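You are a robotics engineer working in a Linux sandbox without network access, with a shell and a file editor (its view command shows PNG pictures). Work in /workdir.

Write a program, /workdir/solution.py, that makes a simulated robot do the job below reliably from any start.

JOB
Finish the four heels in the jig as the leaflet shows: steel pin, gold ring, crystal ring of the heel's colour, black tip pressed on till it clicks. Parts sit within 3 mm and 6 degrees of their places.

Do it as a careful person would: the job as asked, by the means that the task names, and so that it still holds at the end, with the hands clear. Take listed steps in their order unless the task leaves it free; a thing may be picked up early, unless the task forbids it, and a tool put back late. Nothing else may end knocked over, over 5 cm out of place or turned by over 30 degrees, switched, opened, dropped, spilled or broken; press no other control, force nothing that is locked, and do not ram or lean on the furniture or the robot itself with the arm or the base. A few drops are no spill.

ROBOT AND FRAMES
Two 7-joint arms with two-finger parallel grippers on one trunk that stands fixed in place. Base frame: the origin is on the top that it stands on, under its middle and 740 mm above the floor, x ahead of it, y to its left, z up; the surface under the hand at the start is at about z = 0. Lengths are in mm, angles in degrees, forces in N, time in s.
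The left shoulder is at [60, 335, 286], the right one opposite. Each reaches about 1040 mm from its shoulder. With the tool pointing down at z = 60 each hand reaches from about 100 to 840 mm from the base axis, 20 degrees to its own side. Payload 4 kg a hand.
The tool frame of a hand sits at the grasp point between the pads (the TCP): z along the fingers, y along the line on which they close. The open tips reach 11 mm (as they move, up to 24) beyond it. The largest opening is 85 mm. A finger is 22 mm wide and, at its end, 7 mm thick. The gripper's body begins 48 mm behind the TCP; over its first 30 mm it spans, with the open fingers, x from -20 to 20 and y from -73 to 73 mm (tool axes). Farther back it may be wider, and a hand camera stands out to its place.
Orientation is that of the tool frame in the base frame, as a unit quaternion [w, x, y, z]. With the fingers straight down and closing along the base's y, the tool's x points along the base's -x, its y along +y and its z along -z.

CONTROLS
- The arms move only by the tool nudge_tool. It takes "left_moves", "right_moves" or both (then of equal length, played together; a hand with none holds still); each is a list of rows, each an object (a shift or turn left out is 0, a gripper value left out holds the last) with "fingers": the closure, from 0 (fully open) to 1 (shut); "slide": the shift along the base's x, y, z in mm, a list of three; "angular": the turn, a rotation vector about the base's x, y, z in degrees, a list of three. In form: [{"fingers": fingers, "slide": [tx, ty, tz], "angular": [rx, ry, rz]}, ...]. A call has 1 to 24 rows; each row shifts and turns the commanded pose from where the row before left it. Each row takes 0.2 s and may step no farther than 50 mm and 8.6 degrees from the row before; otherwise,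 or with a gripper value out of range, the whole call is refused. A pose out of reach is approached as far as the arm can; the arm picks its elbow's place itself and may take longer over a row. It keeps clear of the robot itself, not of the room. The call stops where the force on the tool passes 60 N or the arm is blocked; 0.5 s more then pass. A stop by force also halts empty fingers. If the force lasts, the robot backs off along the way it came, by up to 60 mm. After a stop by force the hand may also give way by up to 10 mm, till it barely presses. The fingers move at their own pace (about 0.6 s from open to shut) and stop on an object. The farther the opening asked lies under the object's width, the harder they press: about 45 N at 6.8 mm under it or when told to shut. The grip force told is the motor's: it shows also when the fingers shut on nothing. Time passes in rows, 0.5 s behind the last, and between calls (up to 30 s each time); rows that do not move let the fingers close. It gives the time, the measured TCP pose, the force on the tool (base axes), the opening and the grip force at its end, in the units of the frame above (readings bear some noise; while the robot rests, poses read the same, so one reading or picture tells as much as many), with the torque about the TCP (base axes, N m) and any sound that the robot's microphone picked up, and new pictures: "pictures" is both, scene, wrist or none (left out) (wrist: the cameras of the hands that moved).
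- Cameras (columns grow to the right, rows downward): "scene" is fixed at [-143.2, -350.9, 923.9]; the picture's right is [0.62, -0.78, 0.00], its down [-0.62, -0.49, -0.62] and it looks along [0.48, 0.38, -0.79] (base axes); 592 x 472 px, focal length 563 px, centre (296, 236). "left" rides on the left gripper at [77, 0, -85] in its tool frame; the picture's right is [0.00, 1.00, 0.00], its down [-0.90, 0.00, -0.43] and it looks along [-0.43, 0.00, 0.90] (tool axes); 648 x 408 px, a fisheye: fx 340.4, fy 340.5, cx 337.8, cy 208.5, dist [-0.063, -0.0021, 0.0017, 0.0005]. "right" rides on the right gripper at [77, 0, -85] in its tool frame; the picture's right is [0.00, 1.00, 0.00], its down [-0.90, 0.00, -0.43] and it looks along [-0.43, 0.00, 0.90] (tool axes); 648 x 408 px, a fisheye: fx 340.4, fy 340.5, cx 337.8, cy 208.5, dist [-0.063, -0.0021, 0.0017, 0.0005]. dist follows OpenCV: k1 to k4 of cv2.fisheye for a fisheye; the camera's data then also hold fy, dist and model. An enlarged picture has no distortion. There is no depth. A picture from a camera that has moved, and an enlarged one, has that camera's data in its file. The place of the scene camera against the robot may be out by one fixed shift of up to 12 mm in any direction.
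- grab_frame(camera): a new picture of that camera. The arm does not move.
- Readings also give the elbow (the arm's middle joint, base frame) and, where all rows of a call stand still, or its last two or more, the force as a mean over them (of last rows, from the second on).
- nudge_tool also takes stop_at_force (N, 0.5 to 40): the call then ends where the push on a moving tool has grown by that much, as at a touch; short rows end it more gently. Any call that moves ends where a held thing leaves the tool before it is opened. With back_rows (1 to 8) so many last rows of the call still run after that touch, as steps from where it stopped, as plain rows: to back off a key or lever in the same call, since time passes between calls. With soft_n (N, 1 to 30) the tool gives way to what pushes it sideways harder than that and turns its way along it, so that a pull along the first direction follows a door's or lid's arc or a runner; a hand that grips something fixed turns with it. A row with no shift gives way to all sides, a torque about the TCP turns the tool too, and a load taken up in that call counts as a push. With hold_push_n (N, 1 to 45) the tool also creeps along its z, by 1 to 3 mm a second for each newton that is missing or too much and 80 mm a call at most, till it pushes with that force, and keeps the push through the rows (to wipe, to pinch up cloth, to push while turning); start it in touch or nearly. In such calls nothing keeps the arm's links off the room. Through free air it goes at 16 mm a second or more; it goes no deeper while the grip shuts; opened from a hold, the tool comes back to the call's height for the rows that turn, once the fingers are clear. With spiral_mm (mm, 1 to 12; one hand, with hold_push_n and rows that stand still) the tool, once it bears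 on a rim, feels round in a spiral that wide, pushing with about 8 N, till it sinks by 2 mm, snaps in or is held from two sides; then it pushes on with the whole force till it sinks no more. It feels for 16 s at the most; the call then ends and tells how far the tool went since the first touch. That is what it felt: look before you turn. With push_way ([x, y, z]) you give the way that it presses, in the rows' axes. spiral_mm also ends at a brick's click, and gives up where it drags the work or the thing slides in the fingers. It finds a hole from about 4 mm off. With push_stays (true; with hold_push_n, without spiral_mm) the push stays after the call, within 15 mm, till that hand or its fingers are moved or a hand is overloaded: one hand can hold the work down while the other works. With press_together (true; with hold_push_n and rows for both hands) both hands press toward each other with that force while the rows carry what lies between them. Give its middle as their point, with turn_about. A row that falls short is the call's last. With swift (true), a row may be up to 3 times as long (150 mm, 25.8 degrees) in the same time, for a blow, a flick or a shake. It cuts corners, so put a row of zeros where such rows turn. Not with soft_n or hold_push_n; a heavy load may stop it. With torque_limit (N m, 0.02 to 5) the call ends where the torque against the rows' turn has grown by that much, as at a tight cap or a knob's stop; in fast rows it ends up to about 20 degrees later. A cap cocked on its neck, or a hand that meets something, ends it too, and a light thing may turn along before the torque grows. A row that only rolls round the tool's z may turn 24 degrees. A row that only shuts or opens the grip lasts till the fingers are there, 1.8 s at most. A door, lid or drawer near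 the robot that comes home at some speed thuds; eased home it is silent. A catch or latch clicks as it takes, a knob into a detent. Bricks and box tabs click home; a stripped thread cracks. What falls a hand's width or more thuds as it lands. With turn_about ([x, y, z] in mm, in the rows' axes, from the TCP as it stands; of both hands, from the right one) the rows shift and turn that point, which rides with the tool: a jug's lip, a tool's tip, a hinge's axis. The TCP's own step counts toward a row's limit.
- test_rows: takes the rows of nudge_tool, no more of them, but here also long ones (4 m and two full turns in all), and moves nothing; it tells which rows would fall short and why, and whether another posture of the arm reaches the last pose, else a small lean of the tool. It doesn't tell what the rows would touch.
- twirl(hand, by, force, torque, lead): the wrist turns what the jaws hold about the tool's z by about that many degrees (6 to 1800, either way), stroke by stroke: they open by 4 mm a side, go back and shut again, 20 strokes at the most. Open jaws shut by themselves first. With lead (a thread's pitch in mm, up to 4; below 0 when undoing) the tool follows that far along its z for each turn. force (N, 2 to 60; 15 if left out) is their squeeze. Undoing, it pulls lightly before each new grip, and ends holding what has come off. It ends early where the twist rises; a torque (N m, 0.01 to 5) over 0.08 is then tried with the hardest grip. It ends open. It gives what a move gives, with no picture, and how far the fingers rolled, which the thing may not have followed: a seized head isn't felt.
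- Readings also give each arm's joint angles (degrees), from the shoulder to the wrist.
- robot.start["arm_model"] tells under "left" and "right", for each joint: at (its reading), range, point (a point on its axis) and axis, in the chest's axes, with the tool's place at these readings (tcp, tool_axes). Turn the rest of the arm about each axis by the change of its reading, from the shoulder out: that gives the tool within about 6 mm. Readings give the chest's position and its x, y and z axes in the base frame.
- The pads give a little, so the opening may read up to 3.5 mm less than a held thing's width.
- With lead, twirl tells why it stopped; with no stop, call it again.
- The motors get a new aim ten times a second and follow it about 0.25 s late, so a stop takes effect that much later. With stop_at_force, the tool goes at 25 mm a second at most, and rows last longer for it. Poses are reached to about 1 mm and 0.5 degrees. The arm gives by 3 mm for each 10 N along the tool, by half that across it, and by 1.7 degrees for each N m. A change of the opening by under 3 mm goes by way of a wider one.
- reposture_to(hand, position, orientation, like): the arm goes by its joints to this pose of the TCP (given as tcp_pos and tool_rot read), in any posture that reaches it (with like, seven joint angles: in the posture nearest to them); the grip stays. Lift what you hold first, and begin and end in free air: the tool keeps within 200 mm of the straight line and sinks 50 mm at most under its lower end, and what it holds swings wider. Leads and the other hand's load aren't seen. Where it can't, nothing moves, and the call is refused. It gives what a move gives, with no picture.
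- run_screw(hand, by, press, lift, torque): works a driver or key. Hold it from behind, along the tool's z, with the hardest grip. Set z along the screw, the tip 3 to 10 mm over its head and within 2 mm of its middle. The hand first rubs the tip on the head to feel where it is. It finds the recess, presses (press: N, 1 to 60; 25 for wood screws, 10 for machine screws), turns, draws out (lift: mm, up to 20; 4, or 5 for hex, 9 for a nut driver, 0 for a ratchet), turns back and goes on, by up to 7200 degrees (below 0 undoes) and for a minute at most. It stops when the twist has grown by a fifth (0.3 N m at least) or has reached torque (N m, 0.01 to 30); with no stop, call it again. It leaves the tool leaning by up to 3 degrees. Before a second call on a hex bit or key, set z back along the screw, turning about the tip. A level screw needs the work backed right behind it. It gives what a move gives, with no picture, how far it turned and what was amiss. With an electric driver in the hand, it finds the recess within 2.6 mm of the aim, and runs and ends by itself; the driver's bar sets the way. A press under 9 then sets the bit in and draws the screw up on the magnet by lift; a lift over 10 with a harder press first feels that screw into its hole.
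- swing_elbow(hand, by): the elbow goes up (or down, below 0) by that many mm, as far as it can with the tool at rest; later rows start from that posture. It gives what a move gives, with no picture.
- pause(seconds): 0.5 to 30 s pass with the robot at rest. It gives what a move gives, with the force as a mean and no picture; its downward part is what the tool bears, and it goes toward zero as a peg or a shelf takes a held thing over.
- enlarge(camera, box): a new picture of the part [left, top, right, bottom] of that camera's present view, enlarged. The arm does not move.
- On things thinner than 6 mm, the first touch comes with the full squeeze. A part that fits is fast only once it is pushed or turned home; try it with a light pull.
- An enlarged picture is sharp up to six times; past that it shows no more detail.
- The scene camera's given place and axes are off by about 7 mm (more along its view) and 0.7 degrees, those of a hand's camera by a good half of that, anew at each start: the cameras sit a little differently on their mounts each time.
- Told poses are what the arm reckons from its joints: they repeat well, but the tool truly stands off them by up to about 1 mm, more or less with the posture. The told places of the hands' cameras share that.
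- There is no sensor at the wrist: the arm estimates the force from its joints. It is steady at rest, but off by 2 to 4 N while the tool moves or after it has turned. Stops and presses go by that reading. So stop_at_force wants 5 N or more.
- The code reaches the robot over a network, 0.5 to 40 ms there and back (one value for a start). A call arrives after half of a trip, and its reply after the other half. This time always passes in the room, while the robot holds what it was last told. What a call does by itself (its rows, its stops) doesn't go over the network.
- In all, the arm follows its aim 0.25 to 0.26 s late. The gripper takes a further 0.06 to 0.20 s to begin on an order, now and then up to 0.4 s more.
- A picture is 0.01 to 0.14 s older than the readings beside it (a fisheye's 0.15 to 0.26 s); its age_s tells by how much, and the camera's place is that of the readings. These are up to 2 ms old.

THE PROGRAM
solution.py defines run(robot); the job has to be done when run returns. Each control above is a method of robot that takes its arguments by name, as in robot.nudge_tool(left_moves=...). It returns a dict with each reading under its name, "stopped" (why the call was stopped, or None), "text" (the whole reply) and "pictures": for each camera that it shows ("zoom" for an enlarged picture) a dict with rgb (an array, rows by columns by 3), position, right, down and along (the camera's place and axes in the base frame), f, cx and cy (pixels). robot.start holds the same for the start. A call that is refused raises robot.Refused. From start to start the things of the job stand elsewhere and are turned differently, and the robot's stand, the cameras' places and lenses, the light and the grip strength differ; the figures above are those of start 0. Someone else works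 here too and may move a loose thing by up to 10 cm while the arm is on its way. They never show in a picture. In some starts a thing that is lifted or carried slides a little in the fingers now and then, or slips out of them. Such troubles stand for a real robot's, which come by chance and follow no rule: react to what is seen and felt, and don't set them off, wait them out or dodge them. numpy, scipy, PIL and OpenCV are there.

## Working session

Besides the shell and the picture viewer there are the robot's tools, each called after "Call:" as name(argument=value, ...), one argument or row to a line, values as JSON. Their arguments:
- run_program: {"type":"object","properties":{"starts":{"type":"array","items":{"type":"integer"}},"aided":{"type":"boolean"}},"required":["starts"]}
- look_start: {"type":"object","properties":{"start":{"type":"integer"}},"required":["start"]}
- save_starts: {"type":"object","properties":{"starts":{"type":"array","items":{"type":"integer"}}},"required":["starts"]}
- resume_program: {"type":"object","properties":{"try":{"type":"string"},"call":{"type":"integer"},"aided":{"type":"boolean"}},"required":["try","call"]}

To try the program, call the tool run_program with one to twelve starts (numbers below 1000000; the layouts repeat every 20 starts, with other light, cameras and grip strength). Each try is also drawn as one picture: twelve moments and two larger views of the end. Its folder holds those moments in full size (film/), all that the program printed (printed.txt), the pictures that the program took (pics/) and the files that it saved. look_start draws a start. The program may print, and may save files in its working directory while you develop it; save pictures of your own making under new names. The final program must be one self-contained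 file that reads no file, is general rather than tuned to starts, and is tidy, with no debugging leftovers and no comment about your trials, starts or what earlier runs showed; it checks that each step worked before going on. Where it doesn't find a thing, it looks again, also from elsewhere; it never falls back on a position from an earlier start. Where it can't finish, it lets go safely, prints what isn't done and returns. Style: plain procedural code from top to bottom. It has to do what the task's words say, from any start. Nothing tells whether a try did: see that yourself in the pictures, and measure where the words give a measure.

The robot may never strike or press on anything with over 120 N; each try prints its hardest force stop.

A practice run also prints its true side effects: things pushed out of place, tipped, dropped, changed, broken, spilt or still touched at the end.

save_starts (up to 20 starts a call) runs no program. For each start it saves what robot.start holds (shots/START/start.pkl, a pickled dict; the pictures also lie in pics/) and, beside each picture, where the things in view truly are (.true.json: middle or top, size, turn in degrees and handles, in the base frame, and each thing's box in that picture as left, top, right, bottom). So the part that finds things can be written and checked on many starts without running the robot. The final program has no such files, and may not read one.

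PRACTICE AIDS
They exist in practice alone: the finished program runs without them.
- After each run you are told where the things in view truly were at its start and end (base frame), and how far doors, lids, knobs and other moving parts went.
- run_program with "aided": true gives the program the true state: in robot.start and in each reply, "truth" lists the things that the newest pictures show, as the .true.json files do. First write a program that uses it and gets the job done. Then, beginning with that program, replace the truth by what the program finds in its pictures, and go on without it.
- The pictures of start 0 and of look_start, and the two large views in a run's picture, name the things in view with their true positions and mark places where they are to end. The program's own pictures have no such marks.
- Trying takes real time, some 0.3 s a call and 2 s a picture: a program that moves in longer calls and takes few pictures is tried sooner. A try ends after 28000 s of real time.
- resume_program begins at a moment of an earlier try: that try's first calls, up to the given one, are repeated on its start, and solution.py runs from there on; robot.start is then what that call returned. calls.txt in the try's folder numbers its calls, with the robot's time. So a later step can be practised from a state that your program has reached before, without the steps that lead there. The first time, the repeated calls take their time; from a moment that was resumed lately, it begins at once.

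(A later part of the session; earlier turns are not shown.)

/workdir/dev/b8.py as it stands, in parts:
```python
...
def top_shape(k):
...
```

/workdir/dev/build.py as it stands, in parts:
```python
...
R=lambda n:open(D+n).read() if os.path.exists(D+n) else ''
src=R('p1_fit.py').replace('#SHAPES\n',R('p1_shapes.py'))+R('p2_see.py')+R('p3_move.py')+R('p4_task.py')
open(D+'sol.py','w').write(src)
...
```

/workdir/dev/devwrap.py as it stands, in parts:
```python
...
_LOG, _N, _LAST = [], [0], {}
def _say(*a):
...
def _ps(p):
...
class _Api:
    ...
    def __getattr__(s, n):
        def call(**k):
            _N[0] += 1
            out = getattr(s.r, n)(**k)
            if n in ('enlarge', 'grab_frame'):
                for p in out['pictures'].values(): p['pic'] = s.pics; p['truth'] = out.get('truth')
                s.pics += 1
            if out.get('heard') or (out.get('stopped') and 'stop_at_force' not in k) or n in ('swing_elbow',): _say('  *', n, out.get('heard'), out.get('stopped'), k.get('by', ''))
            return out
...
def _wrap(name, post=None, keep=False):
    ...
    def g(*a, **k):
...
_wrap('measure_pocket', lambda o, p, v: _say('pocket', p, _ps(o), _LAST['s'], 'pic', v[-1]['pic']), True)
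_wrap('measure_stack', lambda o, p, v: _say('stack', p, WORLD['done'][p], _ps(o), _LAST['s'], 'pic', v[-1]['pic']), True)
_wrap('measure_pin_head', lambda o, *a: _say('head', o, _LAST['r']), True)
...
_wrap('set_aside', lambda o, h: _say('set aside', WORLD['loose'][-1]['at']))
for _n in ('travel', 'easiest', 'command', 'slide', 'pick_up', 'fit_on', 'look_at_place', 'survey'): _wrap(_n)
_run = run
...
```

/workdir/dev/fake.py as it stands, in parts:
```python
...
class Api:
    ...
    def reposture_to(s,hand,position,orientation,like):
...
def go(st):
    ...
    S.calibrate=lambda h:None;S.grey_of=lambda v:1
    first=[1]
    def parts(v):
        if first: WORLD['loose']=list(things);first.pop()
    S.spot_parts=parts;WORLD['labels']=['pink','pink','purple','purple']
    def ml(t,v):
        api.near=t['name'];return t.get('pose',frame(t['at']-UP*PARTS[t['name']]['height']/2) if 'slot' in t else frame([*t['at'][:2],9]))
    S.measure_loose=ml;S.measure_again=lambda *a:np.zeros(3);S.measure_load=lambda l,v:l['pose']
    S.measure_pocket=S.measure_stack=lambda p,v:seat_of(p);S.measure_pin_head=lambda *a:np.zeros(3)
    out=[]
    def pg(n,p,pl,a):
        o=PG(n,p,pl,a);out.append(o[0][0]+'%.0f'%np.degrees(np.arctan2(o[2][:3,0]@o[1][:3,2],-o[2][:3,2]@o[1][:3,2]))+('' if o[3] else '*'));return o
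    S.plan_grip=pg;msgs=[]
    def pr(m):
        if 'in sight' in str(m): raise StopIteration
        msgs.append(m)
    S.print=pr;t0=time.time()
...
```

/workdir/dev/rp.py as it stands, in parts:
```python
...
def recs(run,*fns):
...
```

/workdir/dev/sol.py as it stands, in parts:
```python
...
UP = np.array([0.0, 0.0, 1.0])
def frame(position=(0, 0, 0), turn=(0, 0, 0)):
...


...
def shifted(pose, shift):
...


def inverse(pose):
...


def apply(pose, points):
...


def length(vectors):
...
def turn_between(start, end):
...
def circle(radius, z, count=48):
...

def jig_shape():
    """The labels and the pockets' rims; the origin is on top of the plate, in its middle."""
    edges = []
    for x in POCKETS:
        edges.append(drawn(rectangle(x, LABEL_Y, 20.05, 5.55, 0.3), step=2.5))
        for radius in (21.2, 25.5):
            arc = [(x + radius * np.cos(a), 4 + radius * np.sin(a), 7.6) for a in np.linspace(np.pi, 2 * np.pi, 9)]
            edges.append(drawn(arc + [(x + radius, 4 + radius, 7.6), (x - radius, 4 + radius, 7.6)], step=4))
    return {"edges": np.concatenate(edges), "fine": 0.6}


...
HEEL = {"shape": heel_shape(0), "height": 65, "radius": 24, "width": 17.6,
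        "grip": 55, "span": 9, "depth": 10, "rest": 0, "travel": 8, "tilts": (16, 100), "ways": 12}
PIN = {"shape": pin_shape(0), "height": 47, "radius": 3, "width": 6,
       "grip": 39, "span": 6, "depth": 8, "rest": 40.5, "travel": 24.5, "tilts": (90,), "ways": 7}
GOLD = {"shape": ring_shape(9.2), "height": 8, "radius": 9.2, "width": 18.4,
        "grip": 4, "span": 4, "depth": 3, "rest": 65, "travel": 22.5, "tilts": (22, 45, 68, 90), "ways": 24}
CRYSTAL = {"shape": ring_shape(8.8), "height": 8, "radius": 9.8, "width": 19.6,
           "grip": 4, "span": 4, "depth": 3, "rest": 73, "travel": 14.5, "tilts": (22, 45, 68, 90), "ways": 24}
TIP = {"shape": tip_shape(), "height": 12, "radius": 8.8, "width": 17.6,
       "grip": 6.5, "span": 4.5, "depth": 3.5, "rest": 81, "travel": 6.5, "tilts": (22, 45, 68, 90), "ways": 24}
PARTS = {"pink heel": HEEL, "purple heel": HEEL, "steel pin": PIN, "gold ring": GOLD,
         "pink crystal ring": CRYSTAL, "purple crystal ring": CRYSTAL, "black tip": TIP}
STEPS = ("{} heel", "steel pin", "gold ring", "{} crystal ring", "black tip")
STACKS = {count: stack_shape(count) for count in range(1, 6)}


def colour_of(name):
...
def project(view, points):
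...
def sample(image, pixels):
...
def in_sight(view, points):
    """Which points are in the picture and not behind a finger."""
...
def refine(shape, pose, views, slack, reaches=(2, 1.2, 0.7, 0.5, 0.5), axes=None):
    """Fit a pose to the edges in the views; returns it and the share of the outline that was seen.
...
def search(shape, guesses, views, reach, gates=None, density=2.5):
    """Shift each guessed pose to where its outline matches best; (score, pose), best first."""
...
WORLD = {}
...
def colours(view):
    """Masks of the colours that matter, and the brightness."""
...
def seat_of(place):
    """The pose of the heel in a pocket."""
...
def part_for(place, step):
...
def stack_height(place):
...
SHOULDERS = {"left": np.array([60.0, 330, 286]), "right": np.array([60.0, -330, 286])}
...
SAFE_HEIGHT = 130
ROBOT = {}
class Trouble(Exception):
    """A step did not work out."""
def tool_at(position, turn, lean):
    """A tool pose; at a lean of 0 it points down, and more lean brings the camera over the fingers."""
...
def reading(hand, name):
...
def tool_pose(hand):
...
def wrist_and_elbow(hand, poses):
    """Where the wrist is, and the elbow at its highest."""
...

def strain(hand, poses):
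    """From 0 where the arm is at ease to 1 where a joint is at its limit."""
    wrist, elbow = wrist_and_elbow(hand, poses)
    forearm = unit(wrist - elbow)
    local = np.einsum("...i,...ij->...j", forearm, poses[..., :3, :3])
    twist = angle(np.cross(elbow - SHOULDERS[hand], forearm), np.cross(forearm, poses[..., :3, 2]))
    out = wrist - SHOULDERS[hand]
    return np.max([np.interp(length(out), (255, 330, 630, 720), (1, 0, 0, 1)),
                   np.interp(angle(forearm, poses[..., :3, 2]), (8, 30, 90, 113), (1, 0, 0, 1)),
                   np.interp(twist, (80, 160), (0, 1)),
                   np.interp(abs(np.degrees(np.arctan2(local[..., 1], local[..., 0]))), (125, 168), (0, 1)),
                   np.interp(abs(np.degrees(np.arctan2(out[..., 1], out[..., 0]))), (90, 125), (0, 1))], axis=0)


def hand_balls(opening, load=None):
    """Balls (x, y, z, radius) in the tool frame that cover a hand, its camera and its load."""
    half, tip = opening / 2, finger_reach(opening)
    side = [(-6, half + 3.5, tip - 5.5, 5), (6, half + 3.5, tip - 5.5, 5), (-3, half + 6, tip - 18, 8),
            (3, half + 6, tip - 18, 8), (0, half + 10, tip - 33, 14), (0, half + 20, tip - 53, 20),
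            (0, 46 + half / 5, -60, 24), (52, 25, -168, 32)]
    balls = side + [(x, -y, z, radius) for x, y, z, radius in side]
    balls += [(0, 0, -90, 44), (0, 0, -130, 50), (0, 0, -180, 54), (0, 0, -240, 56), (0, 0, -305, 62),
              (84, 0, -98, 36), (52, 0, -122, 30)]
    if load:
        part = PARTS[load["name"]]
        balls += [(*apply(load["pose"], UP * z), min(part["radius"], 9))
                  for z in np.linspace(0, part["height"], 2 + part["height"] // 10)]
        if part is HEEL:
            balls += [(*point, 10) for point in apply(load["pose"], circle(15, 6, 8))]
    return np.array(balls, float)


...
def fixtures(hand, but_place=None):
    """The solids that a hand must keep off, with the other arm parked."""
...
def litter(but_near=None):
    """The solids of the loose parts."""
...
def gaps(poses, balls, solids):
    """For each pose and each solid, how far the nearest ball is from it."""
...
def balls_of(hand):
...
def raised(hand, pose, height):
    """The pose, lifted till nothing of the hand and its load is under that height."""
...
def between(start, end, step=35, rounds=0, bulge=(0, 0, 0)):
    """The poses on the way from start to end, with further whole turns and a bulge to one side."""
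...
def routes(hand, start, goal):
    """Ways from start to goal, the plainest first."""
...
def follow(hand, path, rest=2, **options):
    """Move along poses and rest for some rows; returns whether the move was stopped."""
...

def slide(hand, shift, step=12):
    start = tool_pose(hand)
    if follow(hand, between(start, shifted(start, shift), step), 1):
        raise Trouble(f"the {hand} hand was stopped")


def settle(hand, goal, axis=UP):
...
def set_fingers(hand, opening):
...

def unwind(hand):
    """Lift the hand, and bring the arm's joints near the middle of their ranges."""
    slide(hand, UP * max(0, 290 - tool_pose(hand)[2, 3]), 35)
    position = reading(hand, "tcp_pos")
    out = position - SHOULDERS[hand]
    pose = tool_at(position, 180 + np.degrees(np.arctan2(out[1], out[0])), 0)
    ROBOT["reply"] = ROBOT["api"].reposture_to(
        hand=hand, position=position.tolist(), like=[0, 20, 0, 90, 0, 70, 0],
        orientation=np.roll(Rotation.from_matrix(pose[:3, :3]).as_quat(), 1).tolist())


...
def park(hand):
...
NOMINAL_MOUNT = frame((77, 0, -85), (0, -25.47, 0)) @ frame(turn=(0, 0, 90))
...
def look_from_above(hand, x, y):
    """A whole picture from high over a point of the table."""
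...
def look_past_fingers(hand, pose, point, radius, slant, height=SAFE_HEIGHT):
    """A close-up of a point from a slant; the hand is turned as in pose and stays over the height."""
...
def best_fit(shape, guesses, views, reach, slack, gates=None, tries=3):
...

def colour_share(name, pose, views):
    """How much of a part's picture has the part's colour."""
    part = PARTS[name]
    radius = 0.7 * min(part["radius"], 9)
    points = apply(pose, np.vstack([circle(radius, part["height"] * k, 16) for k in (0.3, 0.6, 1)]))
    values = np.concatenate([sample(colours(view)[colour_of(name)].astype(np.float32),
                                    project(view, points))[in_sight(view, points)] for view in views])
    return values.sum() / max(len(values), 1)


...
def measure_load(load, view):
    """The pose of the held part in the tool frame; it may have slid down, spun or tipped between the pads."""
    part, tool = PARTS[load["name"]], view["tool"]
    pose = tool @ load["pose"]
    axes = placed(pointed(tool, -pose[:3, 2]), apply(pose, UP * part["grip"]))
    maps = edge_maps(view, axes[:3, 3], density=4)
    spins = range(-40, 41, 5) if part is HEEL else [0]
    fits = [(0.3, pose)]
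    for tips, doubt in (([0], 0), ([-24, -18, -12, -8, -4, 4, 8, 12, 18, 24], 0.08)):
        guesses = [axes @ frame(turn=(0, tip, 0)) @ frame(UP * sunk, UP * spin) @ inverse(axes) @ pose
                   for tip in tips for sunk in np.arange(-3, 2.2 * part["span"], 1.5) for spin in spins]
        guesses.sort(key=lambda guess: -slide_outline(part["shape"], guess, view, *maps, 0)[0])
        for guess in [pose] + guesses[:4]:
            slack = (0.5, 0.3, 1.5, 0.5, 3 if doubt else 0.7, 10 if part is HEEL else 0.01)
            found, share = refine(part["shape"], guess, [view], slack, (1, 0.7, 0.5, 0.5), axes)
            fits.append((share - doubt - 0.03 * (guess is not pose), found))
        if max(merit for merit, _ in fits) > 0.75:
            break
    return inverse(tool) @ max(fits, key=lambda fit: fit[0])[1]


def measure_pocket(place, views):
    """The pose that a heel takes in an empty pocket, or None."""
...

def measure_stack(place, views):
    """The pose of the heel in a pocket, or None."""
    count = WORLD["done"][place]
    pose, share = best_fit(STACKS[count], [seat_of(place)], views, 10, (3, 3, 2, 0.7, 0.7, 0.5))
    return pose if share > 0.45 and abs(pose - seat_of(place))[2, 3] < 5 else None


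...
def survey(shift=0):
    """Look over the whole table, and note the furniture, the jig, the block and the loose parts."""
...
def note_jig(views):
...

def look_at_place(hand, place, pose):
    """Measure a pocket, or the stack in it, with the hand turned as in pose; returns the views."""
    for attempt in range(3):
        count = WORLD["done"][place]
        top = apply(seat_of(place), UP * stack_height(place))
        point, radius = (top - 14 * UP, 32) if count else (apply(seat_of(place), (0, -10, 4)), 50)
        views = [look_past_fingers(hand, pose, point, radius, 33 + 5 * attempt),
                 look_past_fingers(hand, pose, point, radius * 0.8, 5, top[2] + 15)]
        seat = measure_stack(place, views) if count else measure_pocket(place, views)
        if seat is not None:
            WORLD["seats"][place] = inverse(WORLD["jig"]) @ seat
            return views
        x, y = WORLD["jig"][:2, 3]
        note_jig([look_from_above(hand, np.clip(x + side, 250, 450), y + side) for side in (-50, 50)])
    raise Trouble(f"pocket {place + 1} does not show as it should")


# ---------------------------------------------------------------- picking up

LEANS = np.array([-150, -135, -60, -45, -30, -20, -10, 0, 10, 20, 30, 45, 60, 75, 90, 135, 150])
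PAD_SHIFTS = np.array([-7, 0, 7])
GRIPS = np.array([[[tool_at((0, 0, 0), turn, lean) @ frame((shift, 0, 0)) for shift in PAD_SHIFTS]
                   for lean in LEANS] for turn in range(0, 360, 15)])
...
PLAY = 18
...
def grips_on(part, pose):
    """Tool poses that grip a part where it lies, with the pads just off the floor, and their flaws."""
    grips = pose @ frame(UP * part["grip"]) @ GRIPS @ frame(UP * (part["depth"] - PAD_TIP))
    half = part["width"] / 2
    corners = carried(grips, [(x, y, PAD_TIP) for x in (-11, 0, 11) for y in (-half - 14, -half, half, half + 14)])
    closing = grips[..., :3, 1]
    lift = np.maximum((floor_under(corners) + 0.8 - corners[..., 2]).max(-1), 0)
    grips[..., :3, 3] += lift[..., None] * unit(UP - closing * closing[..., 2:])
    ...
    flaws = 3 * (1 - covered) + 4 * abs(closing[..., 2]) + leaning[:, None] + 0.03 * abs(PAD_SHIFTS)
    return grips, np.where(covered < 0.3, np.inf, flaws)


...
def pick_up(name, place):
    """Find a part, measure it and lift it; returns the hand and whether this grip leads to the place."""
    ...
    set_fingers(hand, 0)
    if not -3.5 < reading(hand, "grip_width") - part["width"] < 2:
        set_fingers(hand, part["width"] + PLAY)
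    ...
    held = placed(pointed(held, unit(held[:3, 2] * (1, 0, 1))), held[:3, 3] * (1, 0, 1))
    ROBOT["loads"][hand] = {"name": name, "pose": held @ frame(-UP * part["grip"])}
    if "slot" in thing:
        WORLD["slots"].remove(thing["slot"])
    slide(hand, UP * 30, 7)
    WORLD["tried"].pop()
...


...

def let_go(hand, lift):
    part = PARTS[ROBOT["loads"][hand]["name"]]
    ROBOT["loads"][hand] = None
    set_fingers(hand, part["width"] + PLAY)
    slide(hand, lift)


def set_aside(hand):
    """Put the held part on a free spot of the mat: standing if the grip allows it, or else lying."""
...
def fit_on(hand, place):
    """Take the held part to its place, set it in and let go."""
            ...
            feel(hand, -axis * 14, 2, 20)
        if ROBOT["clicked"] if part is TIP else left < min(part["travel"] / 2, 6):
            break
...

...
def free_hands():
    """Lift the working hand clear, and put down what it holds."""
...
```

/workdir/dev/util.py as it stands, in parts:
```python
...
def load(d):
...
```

```bash
cd /workdir; cat > solution.py <<'E'
def run(robot):
    s=robot.start
    print(s['left_joint angles'],s['left_tcp_pos'],s['left_tool_rot'],s['left_elbow'])
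    print(s['text'][:300])
    r=robot.test_rows(left_moves=[{'slide':[0,0,100]},{'slide':[0,0,0],'angular':[0,0,170]},{'slide':[0,0,0],'angular':[0,0,170]}])
    print({k:v for k,v in r.items() if k!='pictures'})
    r=robot.test_rows(left_moves=[{'slide':[0,0,100]}])
    print({k:v for k,v in r.items() if k!='pictures'})
    r=robot.swing_elbow(hand='left',by=120)
    print(r['text'][:300],r['left_joint angles'])
E
```

```text
(no output)
```

Call:
resume_program(
  try="008_start3",
  call=111,
)

```text
start 3: the program ran to its end; ended at 184 s after 3 calls; force stops 0; side effects: heel is still touched; picture: runs/009_start3/film.png
truly, at the start (base frame, mm): heel jig middle [481.0, 506.0, 19.0], turned 103.0 degrees; pink heel middle [209.0, 675.0, 42.0], turned -105.0 degrees; steel heel pin middle [480.0, 255.0, 39.0], turned -90.0 degrees; gold ring middle [284.0, 185.0, 13.0], turned 129.0 degrees; pink crystal ring middle [535.0, 224.0, 13.0], turned -85.0 degrees; pink heel middle [405.0, 808.0, 42.0], turned 35.0 degrees; steel heel pin middle [480.0, 215.0, 39.0], turned -90.0 degrees; gold ring middle [569.0, 306.0, 13.0], turned -71.0 degrees; pink crystal ring middle [367.0, 461.0, 13.0], turned 52.0 degrees; purple heel middle [262.0, 540.0, 42.0], turned -156.0 degrees; steel heel pin middle [480.0, 175.0, 39.0], turned -90.0 degrees; gold ring middle [247.0, 429.0, 13.0], turned 56.0 degrees; purple crystal ring middle [397.0, 234.0, 13.0], turned -84.0 degrees; purple heel middle [503.0, 842.0, 42.0], turned -114.0 degrees; steel heel pin middle [480.0, 135.0, 39.0], turned -90.0 degrees; gold ring middle [371.0, 148.0, 13.0], turned 47.0 degrees
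truly, at the end (base frame, mm): heel jig middle [481.0, 506.0, 19.0], turned 103.0 degrees; pink heel middle [351.0, 62.0, 102.0], turned 114.0 degrees; steel heel pin middle [480.0, 255.0, 39.0], turned -90.0 degrees; gold ring middle [284.0, 185.0, 13.0], turned 129.0 degrees; pink crystal ring middle [535.0, 224.0, 13.0], turned -85.0 degrees; pink heel middle [405.0, 808.0, 42.0], turned 35.0 degrees; steel heel pin middle [480.0, 215.0, 39.0], turned -90.0 degrees; gold ring middle [569.0, 306.0, 13.0], turned -71.0 degrees; pink crystal ring middle [367.0, 461.0, 13.0], turned 52.0 degrees; purple heel middle [262.0, 540.0, 42.0], turned -156.0 degrees; steel heel pin middle [480.0, 175.0, 39.0], turned -90.0 degrees; gold ring middle [247.0, 429.0, 13.0], turned 56.0 degrees; purple crystal ring middle [397.0, 234.0, 13.0], turned -84.0 degrees; purple heel middle [503.0, 842.0, 42.0], turned -114.0 degrees; steel heel pin middle [480.0, 135.0, 39.0], turned -90.0 degrees; gold ring middle [371.0, 148.0, 13.0], turned 47.0 degrees
[175.2, -50.4, 95.2, 119.4, 66.1, 70.7, -109.7] [349.1, 60.8, 141.1] [0.004, 0.996, 0.001, 0.086] [380.0, 344.0, 558.9]
time: 182.6
left_tcp_pos: [349.1, 60.8, 141.1]
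left_tool_rot: [0.004, 0.996, 0.001, 0.086]
left_wrist_force: [0.7, -0.4, 0.3]
left_ft_torque: [0.07, 0.15, -0.08]
left_grip_width: 16.3
left_grasp_force: 21.5
left_joint angles: [175.2, -50.4, 95.2, 119.4, 66.1, 70.7, -109.7]
left_elbow: [380.0, 344.0,
{'stopped': None, 'text': 'left hand would fall short: row 2, 3 (row 2: joint 1 at its end (1 is at the shoulder); short by 2.0 mm and 133.0 degrees; another posture of the arm reaches the last pose)', 'left hand would fall short': 'row 2, 3 (row 2: joint 1 at its end (1 is at the shoulder); short by 2.0 mm and 133.0 degrees; another posture of the arm reaches the last pose)'}
{'stopped': None, 'text': 'every row is in reach', 'every row is in reach': ''}
time: 183.5
left_tcp_pos: [349.0, 61.1, 141.2]
left_tool_rot: [0.003, 0.996, 0.001, 0.086]
left_wrist_force: [1.2, -0.4, -0.5]
left_ft_torque: [0.06, 0.18, -0.08]
left_grip_width: 16.3
left_grasp_force: 21.7
left_joint angles: [175.2, -50.3, 95.3, 119.4, 66.0, 70.6, -109.6]
left_elbow: [380.0, 344.0 [175.2, -50.3, 95.3, 119.4, 66.0, 70.6, -109.6]
```

```bash
cd /workdir; grep -h '  \* nudge' runs/008_*/log.txt | cut -c1-220 | grep -v ' snap None' | head -20; grep -h TROUBLE runs/008_start{0,7}/log.txt | cut -c1-150 | head -30; cat dev/layouts.py | head -30
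```

```text
1180.9 c762   * nudge_tool snap stopped in row 7 (right hand): the force on the tool changed by as much as was asked; the commanded pose now lies on the row's line, as far along as the tool got 
 986.8 c668   * nudge_tool snap stopped in row 7 (left hand): the force on the tool changed by as much as was asked; the commanded pose now lies on the row's line, as far along as the tool got 
1037.1 c702   * nudge_tool snap stopped in row 7 (right hand): the force on the tool changed by as much as was asked; the commanded pose now lies on the row's line, as far along as the tool got 
1080.5 c736   * nudge_tool snap stopped in row 7 (right hand): the force on the tool changed by as much as was asked; the commanded pose now lies on the row's line, as far along as the tool got 
 274.1 c175   * nudge_tool None stopped in row 2 (right hand): the held thing left the tool; the commanded pose is now the measured one 
 158.4 c102 TROUBLE in fit_on the pink heel does not go into its place
 274.2 c169 TROUBLE in measure_loose no pink heel shows where it was expected
 405.3 c240 TROUBLE in measure_loose no purple heel shows where it was expected
 471.8 c276 TROUBLE in measure_loose no purple heel shows where it was expected
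 539.1 c310 TROUBLE in measure_loose no purple heel shows where it was expected
 823.1 c511 TROUBLE in fit_on the steel pin does not go into its place
 891.4 c552 TROUBLE in travel the left hand falls short
 942.2 c587 TROUBLE in travel the left hand falls short
1274.1 c838 TROUBLE in fit_on the black tip does not go into its place
 274.1 c174 TROUBLE in command the steel pin slipped out of the fingers
 275.0 c175 TROUBLE in slide the right hand was stopped
 528.0 c364 TROUBLE in measure_loose no steel pin shows where it was expected
 588.2 c398 TROUBLE in plan_grip no hand can grip the steel pin
 649.3 c434 TROUBLE in plan_grip no hand can grip the steel pin
 713.0 c472 TROUBLE in travel the left hand falls short
 928.7 c620 TROUBLE in look_at_place pocket 3 does not show as it should
 994.1 c661 TROUBLE in pick_up the fingers missed the pink crystal ring
1163.4 c781 TROUBLE in look_at_place pocket 3 does not show as it should
import json,numpy as np,cv2
ims=[]
for st in range(20):
    T=json.load(open(f'/workdir/shots/{st}/pics/000_scene.true.json'))['things']
    im=np.full((200,380,3),235,np.uint8);s=.28
    P=lambda x,y:(int((900-y)*s),int((700-x)*s))
    for c,r in(((0,0),50),((60,330),70),((60,-330),70)): cv2.circle(im,P(*c),int(r*s),(120,120,120),-1)
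    for c in((60,330),(60,-330)): cv2.circle(im,P(*c),int(250*s),(180,180,180),1);cv2.circle(im,P(*c),int(700*s),(180,200,180),1)
    for t in T:
        n=t['name'];x,y,z=t['centre']
        if 'jig' in n:
            a=np.radians(t['yaw']);u=np.array([np.cos(a),np.sin(a)]);v=np.array([-u[1],u[0]])
            cv2.polylines(im,[np.array([P(*(np.array([x,y])+i*150*u+j*45*v)) for i,j in((1,1),(1,-1),(-1,-1),(-1,1))])],1,(0,0,0),1)
            continue
        col=(160,120,255) if 'pink' in n else (160,0,110) if 'purple' in n else (0,170,220) if 'gold' in n else (90,90,90)
        cv2.circle(im,P(x,y),int(max(t['size'][0]/2*s,1)+1),col,-1)
        if t['tilt']>2: cv2.putText(im,str(t['tilt']),P(x+15,y),0,.35,(0,0,255))
    cv2.putText(im,str(st),(3,14),0,.5,(0,0,0));cv2.rectangle(im,(0,0),(379,199),(0,0,0))
    ims.append(im)
cv2.imwrite('/workdir/pics/m1.png',np.vstack([np.hstack(ims[i:i+4]) for i in range(0,20,4)]))
```

```bash
cd /workdir; tail -42 runs/008_start0/log.txt | cut -c1-150
```

```text
1106.1 c705 plan right [186.1 148.8  28.7] t160.0 y-0 lean 20 strain 0.00 True
1120.9 c711 loose [189.6 149.4   0.5] t0.2 y-0 0.83 pic 185
1120.9 c711 plan right [185.3 149.4  27.1] t150.2 y-0 lean 30 strain 0.14 True
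1135.5 c722 stack 1 3 [450.4 107.2  20.9] t0.4 y-90 0.87 pic 187
1135.5 c723 load [-0.2 -0.1  0. ] [0.  0.  0.1] 0.81 pic 188
1135.5 c723 head [-0.4 -0.2  0. ] 0.88
1145.7 c731 push left 1.0 off [0.3 0.6] F [0.4 0.3 2.8] w 18.2 False
1153.0 c737 stack 1 4 [449.7 108.4  21.3] t0.7 y-90 0.79 pic 190
1153.0 c737 == choose black tip [301.2  97.4  14. ] 0.97
1153.0 c737 plan right [294.2  97.4  39.8] t160.0 y-0 lean 20 strain 0.00 True
1159.8 c742 loose [299.5  98.2   9.4] t0.1 y-0 1.0 pic 192
1159.8 c742 plan right [299.   98.2  37.5] t159.9 y-0 lean 20 strain 0.00 True
1174.4 c754 stack 0 4 [451.1 180.6  20.2] t2.1 y-90 0.84 pic 194
1174.4 c755 load [ 0.1 -0.1 -0.1] [0.  0.2 0. ] 0.79 pic 195
1174.4 c755 head [-0.2  0.  -0. ] 0.57
1180.9 c762   * nudge_tool snap stopped in row 7 (right hand): the force on the tool changed by as much as was asked; the commanded pose now lies on t
1182.9 c762 push left 1.9 off [0.2 0.1] F [ 0.1 -0.6  1.6] w 17.6 True
1189.6 c768 stack 0 5 [451.8 181.1  23.3] t1.4 y-90 0.59 pic 197
1189.6 c768 == choose black tip [362.6 -36.5  14. ] 0.96
1189.6 c768 plan right [356.6 -33.   39.8] t160.0 y-30 lean 20 strain 0.00 True
1195.9 c773 loose [358.5 -39.9  11.8] t65.2 y48 0.71 pic 199
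1195.9 c773 plan right [363.1 -33.6  34.9] t174.8 y54 lean 60 strain 0.00 True
1201.8 c776   * swing_elbow None None 49.968049625557796
1203.3 c777 again [-0.1 -0.7  0. ] 0.88
1215.2 c784   * swing_elbow None None 113.9680686406187
1220.0 c787 stack 1 4 [451.1 105.3  19.9] t0.5 y-90 0.82 pic 202
1220.0 c788 load [-0.1 -0.2 -2.4] [ -0.  -17.9  -0.2] 0.76 pic 203
1220.0 c788 head [-0.2 -0.   0. ] 0.84
1225.8 c792 push left 9.0 off [0.1 0.3] F [0.2 0.2 2.1] w 17.3 False
1230.4 c797 stack 1 4 [450.2 104.4  19.8] t1.0 y-90 0.84 pic 205
1230.4 c798 load [ 0.  0. -0.] [-0.  -0.  -0.2] 0.81 pic 206
1230.4 c798 head [ 0.1 -0.9 -0. ] 0.71
1241.2 c807 push left 9.1 off [0.5 0.2] F [-0.7  0.   0.1] w 17.3 False
1246.8 c812 push left 9.2 off [0.6 0.3] F [ 0.2 -0.1  2.3] w 17.3 False
1253.0 c818 push left 8.9 off [0.7 0.6] F [0.3 0.3 2.6] w 17.3 False
1260.4 c825 push left 8.8 off [-0.2  0.4] F [0.2 0.4 2. ] w 17.3 False
1265.2 c830 push left 9.5 off [-0.4  0.7] F [-0.9  0.5  1.7] w 17.3 False
1268.5 c833 push left 9.5 off [0.9 1.5] F [0.7 0.6 1.7] w 17.3 False
1273.2 c837 push left 9.1 off [-0.2  0.5] F [-0.3  0.3  2.1] w 17.3 False
1274.1 c838 TROUBLE in fit_on the black tip does not go into its place
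1285.9 c844 set aside [290.  139.6  15.9]
1295.7 c846 END [5, 4, 0, 1] cpu 129
```

```bash
cd /workdir/dev; cat util.py | head -40; cat > c1.py <<'E'
from rp import *
R=recs('008_start0','measure_loose');r=R[-1];P=r['P']
ims=[np.clip((cv2.imread(P[k])[:,:,::-1]/255.)**.55*300,0,255).astype(np.uint8) for k in (191,192,198,199,200,203)]
cv2.imwrite('/workdir/pics/m1.png',np.vstack([np.hstack([cv2.resize(i,(400,400)) for i in ims[k:k+3]]) for k in (0,3)])[:,:,::-1])
E
python3 c1.py
```

```text
import numpy as np, cv2, pickle
from scipy.spatial.transform import Rotation as Rot
np.set_printoptions(precision=2,suppress=True,linewidth=200)
def load(d):
    L=pickle.load(open(d+'/log.pkl','rb'))
    for l in L: l['pic']['rgb']=cv2.imdecode(l['pic'].pop('png'),1)[:,:,::-1].copy()
    return L
def mont(ims,cols,size,out='/workdir/pics/m1.png',labels=None):
    w,h=size if isinstance(size,tuple) else (size,size)
    ims=[cv2.resize(np.ascontiguousarray(i),(w,h),interpolation=cv2.INTER_AREA) for i in ims]
    if labels:
        for i,l in zip(ims,labels): cv2.putText(i,str(l),(3,14),0,.45,(255,255,0),1,cv2.LINE_AA)
    while len(ims)%cols: ims.append(ims[0]*0)
    cv2.imwrite(out,np.vstack([np.hstack(ims[i:i+cols]) for i in range(0,len(ims),cols)])[:,:,::-1])
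def qR(q): return Rot.from_quat(list(q[1:])+[q[0]]).as_matrix()
def camR(p): return np.array([p['right'],p['down'],p['along']]).T
NOM=np.eye(4);NOM[:3,:3]=Rot.from_matrix([[0,-0.9028,-0.43],[1,0,0],[0,-0.43,0.9028]]).as_matrix();NOM[:3,3]=[77,0,-85]
def mkview(l,mount=NOM):
    p=l['pic'];h=l['hand'];tool=np.eye(4);tool[:3,:3]=Rot.from_matrix(camR(p)).as_matrix()@NOM[:3,:3].T;tool[:3,3]=l['r'][h+'_tcp_pos']
    return dict(rgb=p['rgb'].astype(np.float32),camera=tool@mount,tool=tool,f=p['f'],centre=np.array([p['cx'],p['cy']]),dist=p.get('dist'),opening=l['r'][h+'_grip_width'],hand=h)
def bamount(st):
    x=np.load(f'/workdir/dev/cal{st}.npy');M=NOM.copy();M[:3,:3]=Rot.from_rotvec(x[3:6],degrees=True).as_matrix()@NOM[:3,:3];M[:3,3]+=x[:3];return M
def overlay(S,shape,pose,v,crop=True,gain=1.3,col=(0,255,0)):
    im=np.clip(v['rgb']*gain,0,255).astype(np.uint8).copy()
    _,px,n,_=S.outline(shape,pose,v)
    for p in px: cv2.circle(im,(int(p[0]*16),int(p[1]*16)),16,col,-1,cv2.LINE_AA,4)
    if crop and len(px):
        c=(px.max(0)+px.min(0))/2;r=np.ptp(px,axis=0).max()*.62+10
        im=cv2.getRectSubPix(im,(int(2*r),int(2*r)),tuple(map(float,c)))
    return im
```

View /workdir/pics/m1.png

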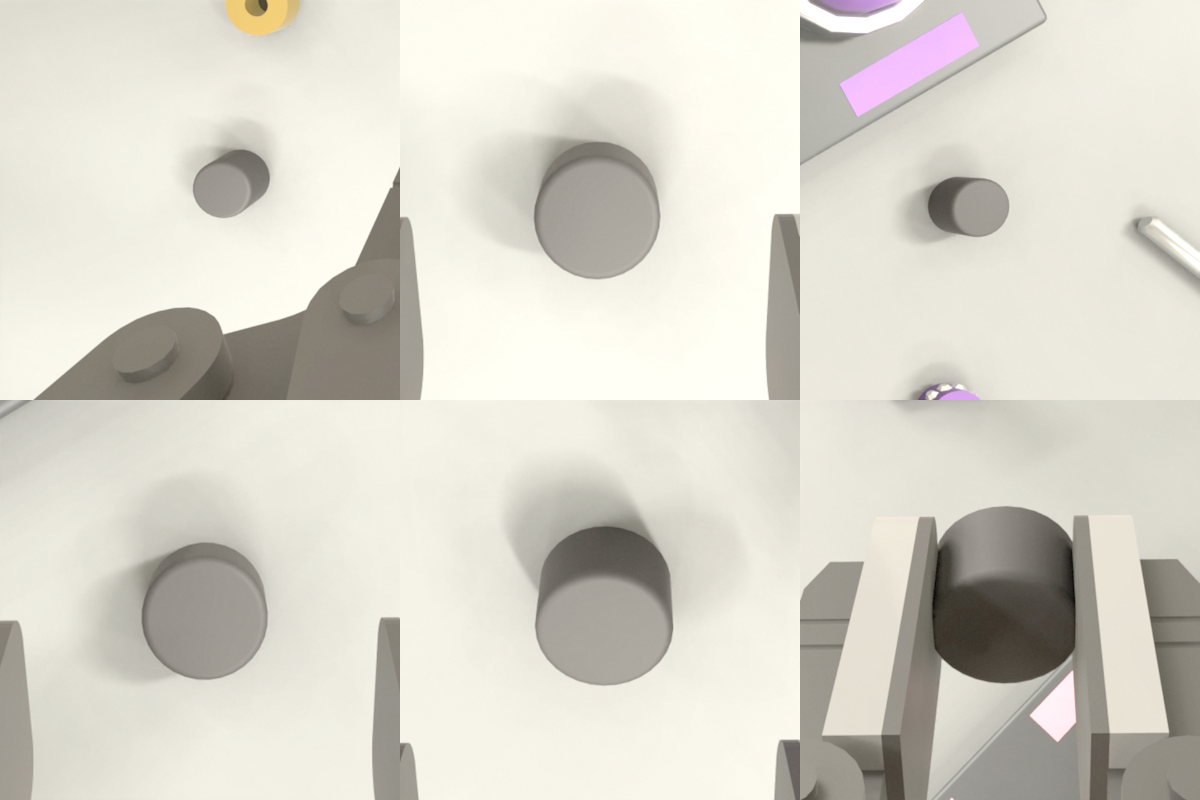

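```bash
cd /workdir/dev; cat > ed.py <<'E'
def sub(fn,a,b,n=1):
    s=open('/workdir/dev/'+fn).read()
    assert s.count(a)==n,(fn,s.count(a),a[:60])
    open('/workdir/dev/'+fn,'w').write(s.replace(a,b))
def func(fn,name,new):
    import re
    s=open('/workdir/dev/'+fn).read()
    m=re.search(r'^def %s\(.*?(?=\n\n\n|\n*\Z)'%name,s,re.S|re.M);assert m,name
    e=m.end()
    if not new.strip(): e+=3
    open('/workdir/dev/'+fn,'w').write(s[:m.start()]+new.strip('\n')+s[e:])
E
python3 - <<'E'
from ed import *
P3,P4='p3_move.py','p4_task.py'
func(P3,'slide','''
def slide(hand, shift, step=12):
    goal = shifted(tool_pose(hand), shift)
    if all(follow(hand, between(tool_pose(hand), goal, step), 1) for _ in range(2)):
        raise Trouble(f"the {hand} hand was stopped")
''')
func(P3,'travel','''
def bearing(hand, poses):
    """The direction in which the wrist lies from the shoulder."""
    out = wrist_and_elbow(hand, poses)[0] - SHOULDERS[hand]
    return np.degrees(np.arctan2(out[..., 1], out[..., 0]))


def reposture(hand, pose, wrist=(0, 70, 0)):
    """Go by the joints to a pose nearby, with the upper arm untwisted."""
    first = float(bearing(hand, pose)) * (1 if hand == "right" else -1)
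    ROBOT["reply"] = ROBOT["api"].reposture_to(
        hand=hand, position=pose[:3, 3].tolist(), like=[first, 20, 0, 90, *wrist],
        orientation=np.roll(Rotation.from_matrix(pose[:3, :3]).as_quat(), 1).tolist())


def ease_arm(hand):
    """Bring the elbow back up, and untwist the upper arm if there is room for that."""
    pose = tool_pose(hand)
    sag = wrist_and_elbow(hand, pose)[1][2] - reading(hand, "elbow")[2]
    if sag > 15 and abs(reading(hand, "joint angles")[2]) < 75:
        ROBOT["reply"] = ROBOT["api"].swing_elbow(hand=hand, by=float(sag + 5))
    joints = reading(hand, "joint angles").tolist()
    if abs(joints[2]) > 50 and (raised(hand, pose, SAFE_HEIGHT) - pose)[2, 3] < 5:
        lift = (raised(hand, pose, SAFE_HEIGHT + 60) - pose)[:3, 3]
        slide(hand, lift, 35)
        reposture(hand, tool_pose(hand), joints[4:])
        slide(hand, -lift, 35)


def clear_route(hand, goal):
    """A way to the goal that is clear of everything and, as far as may be, in reach."""
    start, balls, solids = tool_pose(hand), balls_of(hand), fixtures(hand) + litter()
    needed = np.minimum(gaps(np.array([start, goal]), balls, solids).min(0) - 2, 6)
    best, least = None, np.inf
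    for path in routes(hand, start, goal):
        faults = np.sum(strain(hand, np.array(path)) >= 1)
        if faults < least and (gaps(np.array(path), balls, solids) > needed).all():
            best, least = path, faults
        if least == 0:
            break
    if best is None:
        raise Trouble(f"the {hand} hand has no clear way")
    return best


def arrived(hand, goal):
    return length((goal - tool_pose(hand))[:3, 3]) < 4 and length(turn_between(tool_pose(hand), goal)) < 2


def travel(hand, goal):
    """Bring the hand to a pose, in legs between which the arm is eased."""
    for attempt in range(4):
        path = np.array(clear_route(hand, goal))
        swept = np.cumsum(abs(np.diff(bearing(hand, path), prepend=bearing(hand, tool_pose(hand))))) + 0.01
        count = int(swept[-1] / 60) + 1
        for leg in np.split(path, np.searchsorted(swept, swept[-1] * np.arange(1, count) / count)):
            if follow(hand, between(tool_pose(hand), leg[0], 45) + list(leg[1:])):
                raise Trouble(f"the {hand} hand was stopped on its way")
            ease_arm(hand)
            if not arrived(hand, leg[-1]):
                break
        if arrived(hand, goal):
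            return
        if attempt == 1:
            unwind(hand)
    raise Trouble(f"the {hand} hand falls short")
''')
func(P3,'unwind','''
def unwind(hand):
    """Lift the hand, and bring the arm's joints near the middle of their ranges."""
    slide(hand, UP * max(0, 290 - tool_pose(hand)[2, 3]), 35)
    position = reading(hand, "tcp_pos")
    reposture(hand, tool_at(position, 180 + bearing(hand, tool_at(position, 0, 0)), 0))
''')
sub(P3,'''    out = wrist - SHOULDERS[hand]
    return np.max([np.interp(length(out), (255''','''    return np.max([np.interp(length(wrist - SHOULDERS[hand]), (255''')
sub(P3,"abs(np.degrees(np.arctan2(out[..., 1], out[..., 0]))), (90, 125)","abs(bearing(hand, poses)), (90, 125)")
# move bearing up
s=open(P3).read();import re
m=re.search(r'def bearing.*?\n\n\n',s,re.S);b=m.group(0);s=s.replace(b,'').replace('def strain(',b+'def strain(');open(P3,'w').write(s)

sub('p1_shapes.py','"grip": 39, "span": 6, "depth": 8','"grip": 36, "span": 9, "depth": 12')
sub('p1_shapes.py','''def jig_shape():''','''def top_shape(count):
    """What the last part adds to a stack."""
    part = (HEEL, PIN, GOLD, CRYSTAL, TIP)[count - 1]
    edges = part["shape"]["edges"].copy()
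    edges[:, 0, 2] += part["rest"]
    return dict(STACKS[count], edges=edges[edges[:, 0, 2] > (50, 68, 67, 75, 83)[count - 1]], fine=0.3)


def jig_shape():''')
sub('p1_shapes.py','''for count in range(1, 6)}
''','''for count in range(1, 6)}
TOPS = {count: top_shape(count) for count in range(1, 6)}
''')
func(P4,'colour_share','''
def colour_share(name, pose, views, levels=(0.3, 0.6, 1)):
    """How much of a part's picture has the part's colour."""
    part = PARTS[name]
    radius = 0.7 * min(part["radius"], 9)
    points = apply(pose, np.vstack([circle(radius, part["height"] * level, 16) for level in levels]))
    values = np.concatenate([sample(colours(view)[colour_of(name)].astype(np.float32),
                                    project(view, points))[in_sight(view, points)] for view in views])
    return values.sum() / max(len(values), 1)
''')
func(P4,'measure_stack','''
def measure_stack(place, count, views):
    """The pose of the heel in a pocket if its stack shows that many parts, or else None."""
    name = part_for(place, count - 1)
    pose, share = best_fit(STACKS[count], [seat_of(place)], views, 10, (3, 3, 2, 0.7, 0.7, 0.5))
    _, top = refine(TOPS[count], pose, views, (0.4, 0.4, 0.3, 0.01, 0.01, 0.01), (1.2, 0.7, 0.5, 0.5))
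    tint = colour_share(name, pose @ frame(UP * PARTS[name]["rest"]), views[1:], [1])
    fits = share > 0.45 and top > 0.55 and abs(pose - seat_of(place))[2, 3] < 4.5
    return pose if fits and (tint > 0.4 or PARTS[name] is TIP) else None
''')
func(P4,'look_at_place','''
def look_at_place(hand, place, pose):
    """Measure a pocket and count the parts in it, with the hand turned as in pose; returns the views."""
    done = WORLD["done"][place]
    for attempt in range(4):
        top = apply(seat_of(place), UP * stack_height(place))
        point, radius = (top - 14 * UP, 32) if done else (apply(seat_of(place), (0, -10, 4)), 50)
        views = [look_past_fingers(hand, pose, point, radius, (33, 40, 28, 45)[attempt]),
                 look_past_fingers(hand, pose, point, radius * 0.8, 5, top[2] + 15)]
        for count in [done + 1] * (0 < done < 5) + [done] + [done - 1] * (done > 1 and attempt > 0):
            seat = measure_stack(place, count, views) if count else measure_pocket(place, views)
            if seat is not None:
                WORLD["seats"][place], WORLD["done"][place] = inverse(WORLD["jig"]) @ seat, count
                if count != done:
                    raise Trouble(f"pocket {place + 1} holds {count} parts, not {done}")
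                return views
        x, y = WORLD["jig"][:2, 3]
        note_jig([look_from_above(hand, np.clip(x + side, 250, 450), y + side) for side in (-50, 50)])
    if done == 1:
        WORLD["done"][place] = 0
    raise Trouble(f"pocket {place + 1} does not show as it should")
''')
sub(P4,'''    pose = tool @ load["pose"]
    axes''','''    pose = tool @ load["gripped"]
    axes''')
sub(P4,'''    fits = [(0.3, pose)]''','''    fits = [(0.3, tool @ load["pose"])]''')
sub(P4,'''    return grips, np.where(covered < 0.3''','''    if part is HEEL:
        flaws += 3 * ((GRIPS[..., 1, 0] < -0.45) & (LEANS[:, None] > 0))
    return grips, np.where(covered < 0.3''')
sub(P4,"if not -3.5 < reading(hand, \"grip_width\") - part[\"width\"] < 2:","if not -min(4.5, part[\"width\"] / 2) < reading(hand, \"grip_width\") - part[\"width\"] < 2.5:")
sub(P4,'''    ROBOT["loads"][hand] = {"name": name, "pose": held @ frame(-UP * part["grip"])}
    if "slot" in thing:
        WORLD["slots"].remove(thing["slot"])
''','''    held = held @ frame(-UP * part["grip"])
    ROBOT["loads"][hand] = {"name": name, "gripped": held, "pose": held, "slot": thing.get("slot")}
''')
func(P4,'let_go','''
def let_go(hand, lift):
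    load, ROBOT["loads"][hand] = ROBOT["loads"][hand], None
    WORLD["slots"] = [slot for slot in WORLD["slots"] if slot != load["slot"]]
    set_fingers(hand, PARTS[load["name"]]["width"] + PLAY)
    slide(hand, lift)
''')
sub(P4,'''        if ROBOT["clicked"] if part is TIP else left < min(part["travel"] / 2, 6):''','''        if ROBOT["clicked"] or left < 1 if part is TIP else left < 0.4 * part["travel"]:''')
func(P4,'run','''
def run(robot):
    ROBOT.update(api=robot, reply=robot.start, clicked=False, loads=dict.fromkeys(SHOULDERS),
                 mounts=dict.fromkeys(SHOULDERS, NOMINAL_MOUNT), calibrated=dict.fromkeys(SHOULDERS, 0.5),
                 greys=dict.fromkeys(SHOULDERS, np.ones(3)))
    WORLD.update(loose=[], tried=[], slots=[-60, -20, 20, 60], done=[0] * 4)
    for hand in SHOULDERS:
        unwind(hand)
    troubles, fresh = np.zeros((4, 6), int), False
    while troubles.sum() < 12:
        open_places = [place for place, count in enumerate(WORLD["done"]) if count < 5 and troubles[place, count] < 5]
        if not open_places:
            break
        place = min(open_places, key=lambda place: (WORLD["done"][place], troubles[place, WORLD["done"][place]]))
        step = WORLD["done"][place]
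        try:
            if not fresh:
                free_hands()
                survey(troubles.sum())
                fresh = True
            hand, direct = pick_up(part_for(place, step), place)
            if direct:
                fit_on(hand, place)
            else:
                troubles[place, step] += 1
                set_aside(hand)
        except (Trouble, robot.Refused) as trouble:
            print(f"Heel {place + 1}, step {step + 1}: {trouble}.")
            troubles[place, step] += 1
            fresh = False
    for hand in sorted(SHOULDERS, key=parked):
        try:
            free_hands()
            park(hand)
        except (Trouble, robot.Refused) as trouble:
            print(f"On clearing the hands: {trouble}.")
    for place, count in enumerate(WORLD["done"]):
        if count < 5:
            print(f"Not done: heel {place + 1} lacks", ", ".join(step.format("").strip() for step in STEPS[count:]))
''')
sub('devwrap.py',"""_wrap('measure_stack', lambda o, p, v: _say('stack', p, WORLD['done'][p], _ps(o), _LAST['s'], 'pic', v[-1]['pic']), True)""",
"""_wrap('colour_share', lambda o, *a: _LAST.update(c=round(o, 2)))
_wrap('measure_stack', lambda o, p, c, v: (o is not None or c <= WORLD['done'][p]) and _say('stack', p, c, _ps(o), _LAST['s'], _LAST['r'], _LAST['c'], 'pic', v[-1]['pic']), True)
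_wrap('set_fingers', lambda o, h, w: w == 0 and _say('grasp', reading(h, 'grip_width'), reading(h, 'grasp_force')))
_wrap('travel', lambda o, h, g: _LOG.append(dict(fn='q', hand=h, q=reading(h, 'joint angles'), t=ROBOT['reply']['time'])))
_wrap('arrived', lambda o, h, g: o or _say('SHORT', h, (g - tool_pose(h))[:3, 3], turn_between(tool_pose(h), g), reading(h, 'joint angles'), 'strain %.2f' % strain(h, g)))""")
sub('devwrap.py',"""or n in ('swing_elbow',): _say('  *', n, out.get('heard'), out.get('stopped'), k.get('by', ''))""",""": _say('  *', n, out.get('heard'), str(out.get('stopped'))[:90])
            if n in ('swing_elbow', 'reposture_to'): _say('  *', n, k['hand'], reading(k['hand'], 'joint angles').astype(int), np.array(out[k['hand'] + '_joint angles']).astype(int), '%.1fs' % (out['time'] - ROBOT['reply']['time']))""")
sub('devwrap.py',"for _n in ('travel', 'easiest'","for _n in ('clear_route', 'easiest'")
sub('devwrap.py',"""            out = getattr(s.r, n)(**k)
""","""            try: out = getattr(s.r, n)(**k)
            except s.Refused as e: _say('TROUBLE refused', n, e); raise
""")
sub('fake.py',"S.measure_pocket=S.measure_stack=lambda p,v:seat_of(p);","S.measure_pocket=lambda p,v:seat_of(p);S.measure_stack=lambda p,c,v:seat_of(p) if c==WORLD['done'][p] else None;S.ease_arm=lambda h:None;")
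E
python3 build.py devwrap.py; python3 -c "
from sol import *
print(GRIPS[:, 9,1,1,0].round(2))"; (python3 fake.py 3 & python3 fake.py 14; wait)
```

```text
[ 0.   -0.24 -0.47 -0.66 -0.81 -0.91 -0.94 -0.91 -0.81 -0.66 -0.47 -0.24
 -0.    0.24  0.47  0.66  0.81  0.91  0.94  0.91  0.81  0.66  0.47  0.24]
3 [4, 4, 4, 3] sim 526 cpu 18 faults 0 l-0 l20 l-10 l20 l20 l20 l20 l20 l-10 l20 l-20 l20 l20 l10 l10 []
14 [4, 4, 4, 0] sim 715 cpu 25 faults 0 l-30 l-10 l20 r20 r20 r20 r20 r20 r20 r20 r20 r20 r20 r20 ['Heel 4, step 1: the right hand has no clear way.', 'Heel 4, step 1: the right hand has no clear way.', 'Heel 4, step 1: the right hand has no clear way.']
```

```bash
cd /workdir/dev; python3 - <<'E'
import json
for st in (1,4,9,12,14,16,18,19):
    T=json.load(open(f'/workdir/shots/{st}/pics/000_scene.true.json'))['things']
    print(st,[(t['name'][:4]+t['name'][-4:],[round(c) for c in t['centre']],t['tilt'],round(t['yaw'])) for t in T if t['tilt']>2 or 'jig' in t['name'] or ((t['centre'][0]-60)**2+(t['centre'][1]-330)**2)**.5<130])
E
cat > c2.py <<'E'
import sys;st=sys.argv.pop()
from fake import *
CR=S.clear_route
def cr(h,g):
    try: return CR(h,g)
    except Trouble:
        s=tool_pose(h);b=balls_of(h);so=fixtures(h)+litter()
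        print(h,'start',s[:3,3],s[:3,2],s[:3,0],'goal',g[:3,3],g[:3,2],g[:3,0],'strain',strain(h,s),strain(h,g),S.ROBOT['loads'][h] is not None)
        need=np.minimum(gaps(np.array([s,g]),b,so).min(0)-2,6)
        for k,p in enumerate(routes(h,s,g)):
            G=gaps(np.array(p),b,so)-need;i,j=np.unravel_index(G.argmin(),G.shape)
            if k%9==0: print(k,len(p),i,p[i][:3,3],j,so[j][0][:3,3],G.min().round(1))
        import traceback;traceback.print_stack(limit=4);raise StopIteration
S.clear_route=cr;go(int(st))
E
python3 c2.py 14 2>&1 | cut -c1-250; python3 c2.py 18 2>&1 | cut -c1-250
```

```text
1 [('heel jig', [545, 386, 19], 0, -166), ('goldring', [196, 347, 9], 90, 88)]
4 [('heel jig', [395, 320, 19], 0, -90), ('pinkheel', [136, 409, 38], 13, 56), ('goldring', [171, 333, 13], 0, -61)]
9 [('heel jig', [444, 243, 19], 0, 91), ('purpheel', [181, 411, 36], 14, -47)]
12 [('heel jig', [395, 220, 19], 0, -90), ('pinkheel', [176, 289, 42], 0, -157)]
14 [('heel jig', [335, 237, 19], 0, 6), ('purpheel', [182, 369, 37], 15, -84)]
16 [('heel jig', [445, 420, 19], 0, -90), ('pinkheel', [181, 515, 36], 15, -62), ('goldring', [171, 267, 4], 0, 78)]
18 [('heel jig', [187, 207, 18], 3, -174), ('purpheel', [188, 337, 37], 20, -101)]
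19 [('heel jig', [445, 370, 19], 0, -90), ('purpheel', [190, 439, 39], 16, 25)]
  File "/workdir/dev/sol.py", line 1341, in pick_up
    views = [look_past_fingers(hand, grip, thing["at"], radius, 33), hover_over(hand, grip, thing, radius)]
  File "/workdir/dev/sol.py", line 1327, in hover_over
    travel(hand, shifted(grip, UP * 45))
  File "/workdir/dev/sol.py", line 973, in travel
    path = np.array(clear_route(hand, goal))
  File "/workdir/dev/c2.py", line 13, in cr
    import traceback;traceback.print_stack(limit=4);raise StopIteration
right start [152.39 204.85 153.42] [-0.17  0.3  -0.94] [-0.47  0.81  0.34] goal [184.39 364.85 118.16] [-0.17  0.3  -0.94] [-0.47  0.81  0.34] strain 0.0 0.11801471432850248 False
0 8 2 [165.19 268.85 153.42] 8 [ 60. 330. 276.] -16.7
9 21 2 [166.24 280.99 153.42] 8 [ 60. 330. 276.] -17.9
18 18 5 [170.76 303.18 233.42] 4 [ 84.22 385.55 487.59] -17.2
27 33 4 [166.69 284.29 233.42] 4 [ 84.22 385.55 487.59] -17.2
36 22 14 [177.47 327.52 323.42] 4 [ 84.22 385.55 487.59] -21.3
14 [1, 1, 1, 0] sim 184 cpu 7 faults 0 l-30 l-10 l20 []
  File "/workdir/dev/sol.py", line 1236, in look_at_place
    views = [look_past_fingers(hand, pose, point, radius, (33, 40, 28, 45)[attempt]),
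  File "/workdir/dev/sol.py", line 1076, in look_past_fingers
    travel(hand, easiest(hand, poses, hidden + abs(slants - slant) / 6 + (poses[:, 2, 3] - pose[2, 3]) / 50))
  File "/workdir/dev/sol.py", line 973, in travel
    path = np.array(clear_route(hand, goal))
  File "/workdir/dev/c2.py", line 13, in cr
    import traceback;traceback.print_stack(limit=4);raise StopIteration
right start [ 79.62 189.85 146.11] [ 0.34 -0.06 -0.94] [ 0.93 -0.16  0.34] goal [ 63.62  93.85 153.32] [ 0.34 -0.06 -0.94] [ 0.93 -0.16  0.34] strain 0.2552920517809245 0.36624707424123404 False
0 5 0 [ 79.62 189.85 153.32] 8 [ 60. 330. 276.] -0.4
9 18 7 [ 76.26 295.46 153.32] 8 [ 60. 330. 276.] -76.7
18 15 5 [ 75.82 220.05 233.32] 8 [ 60. 330. 276.] -31.5
27 30 18 [ 74.21 339.12 233.32] 4 [ 84.22 385.55 487.59] -88.1
36 20 0 [ 79.62 189.85 175.65] 8 [ 60. 330. 276.] -1.1
18 [3, 3, 3, 3] sim 489 cpu 19 faults 3 l20 l-20 l-30 l-60 l20 r20 r20 r20 r20 r-0 r10 r20 []
```

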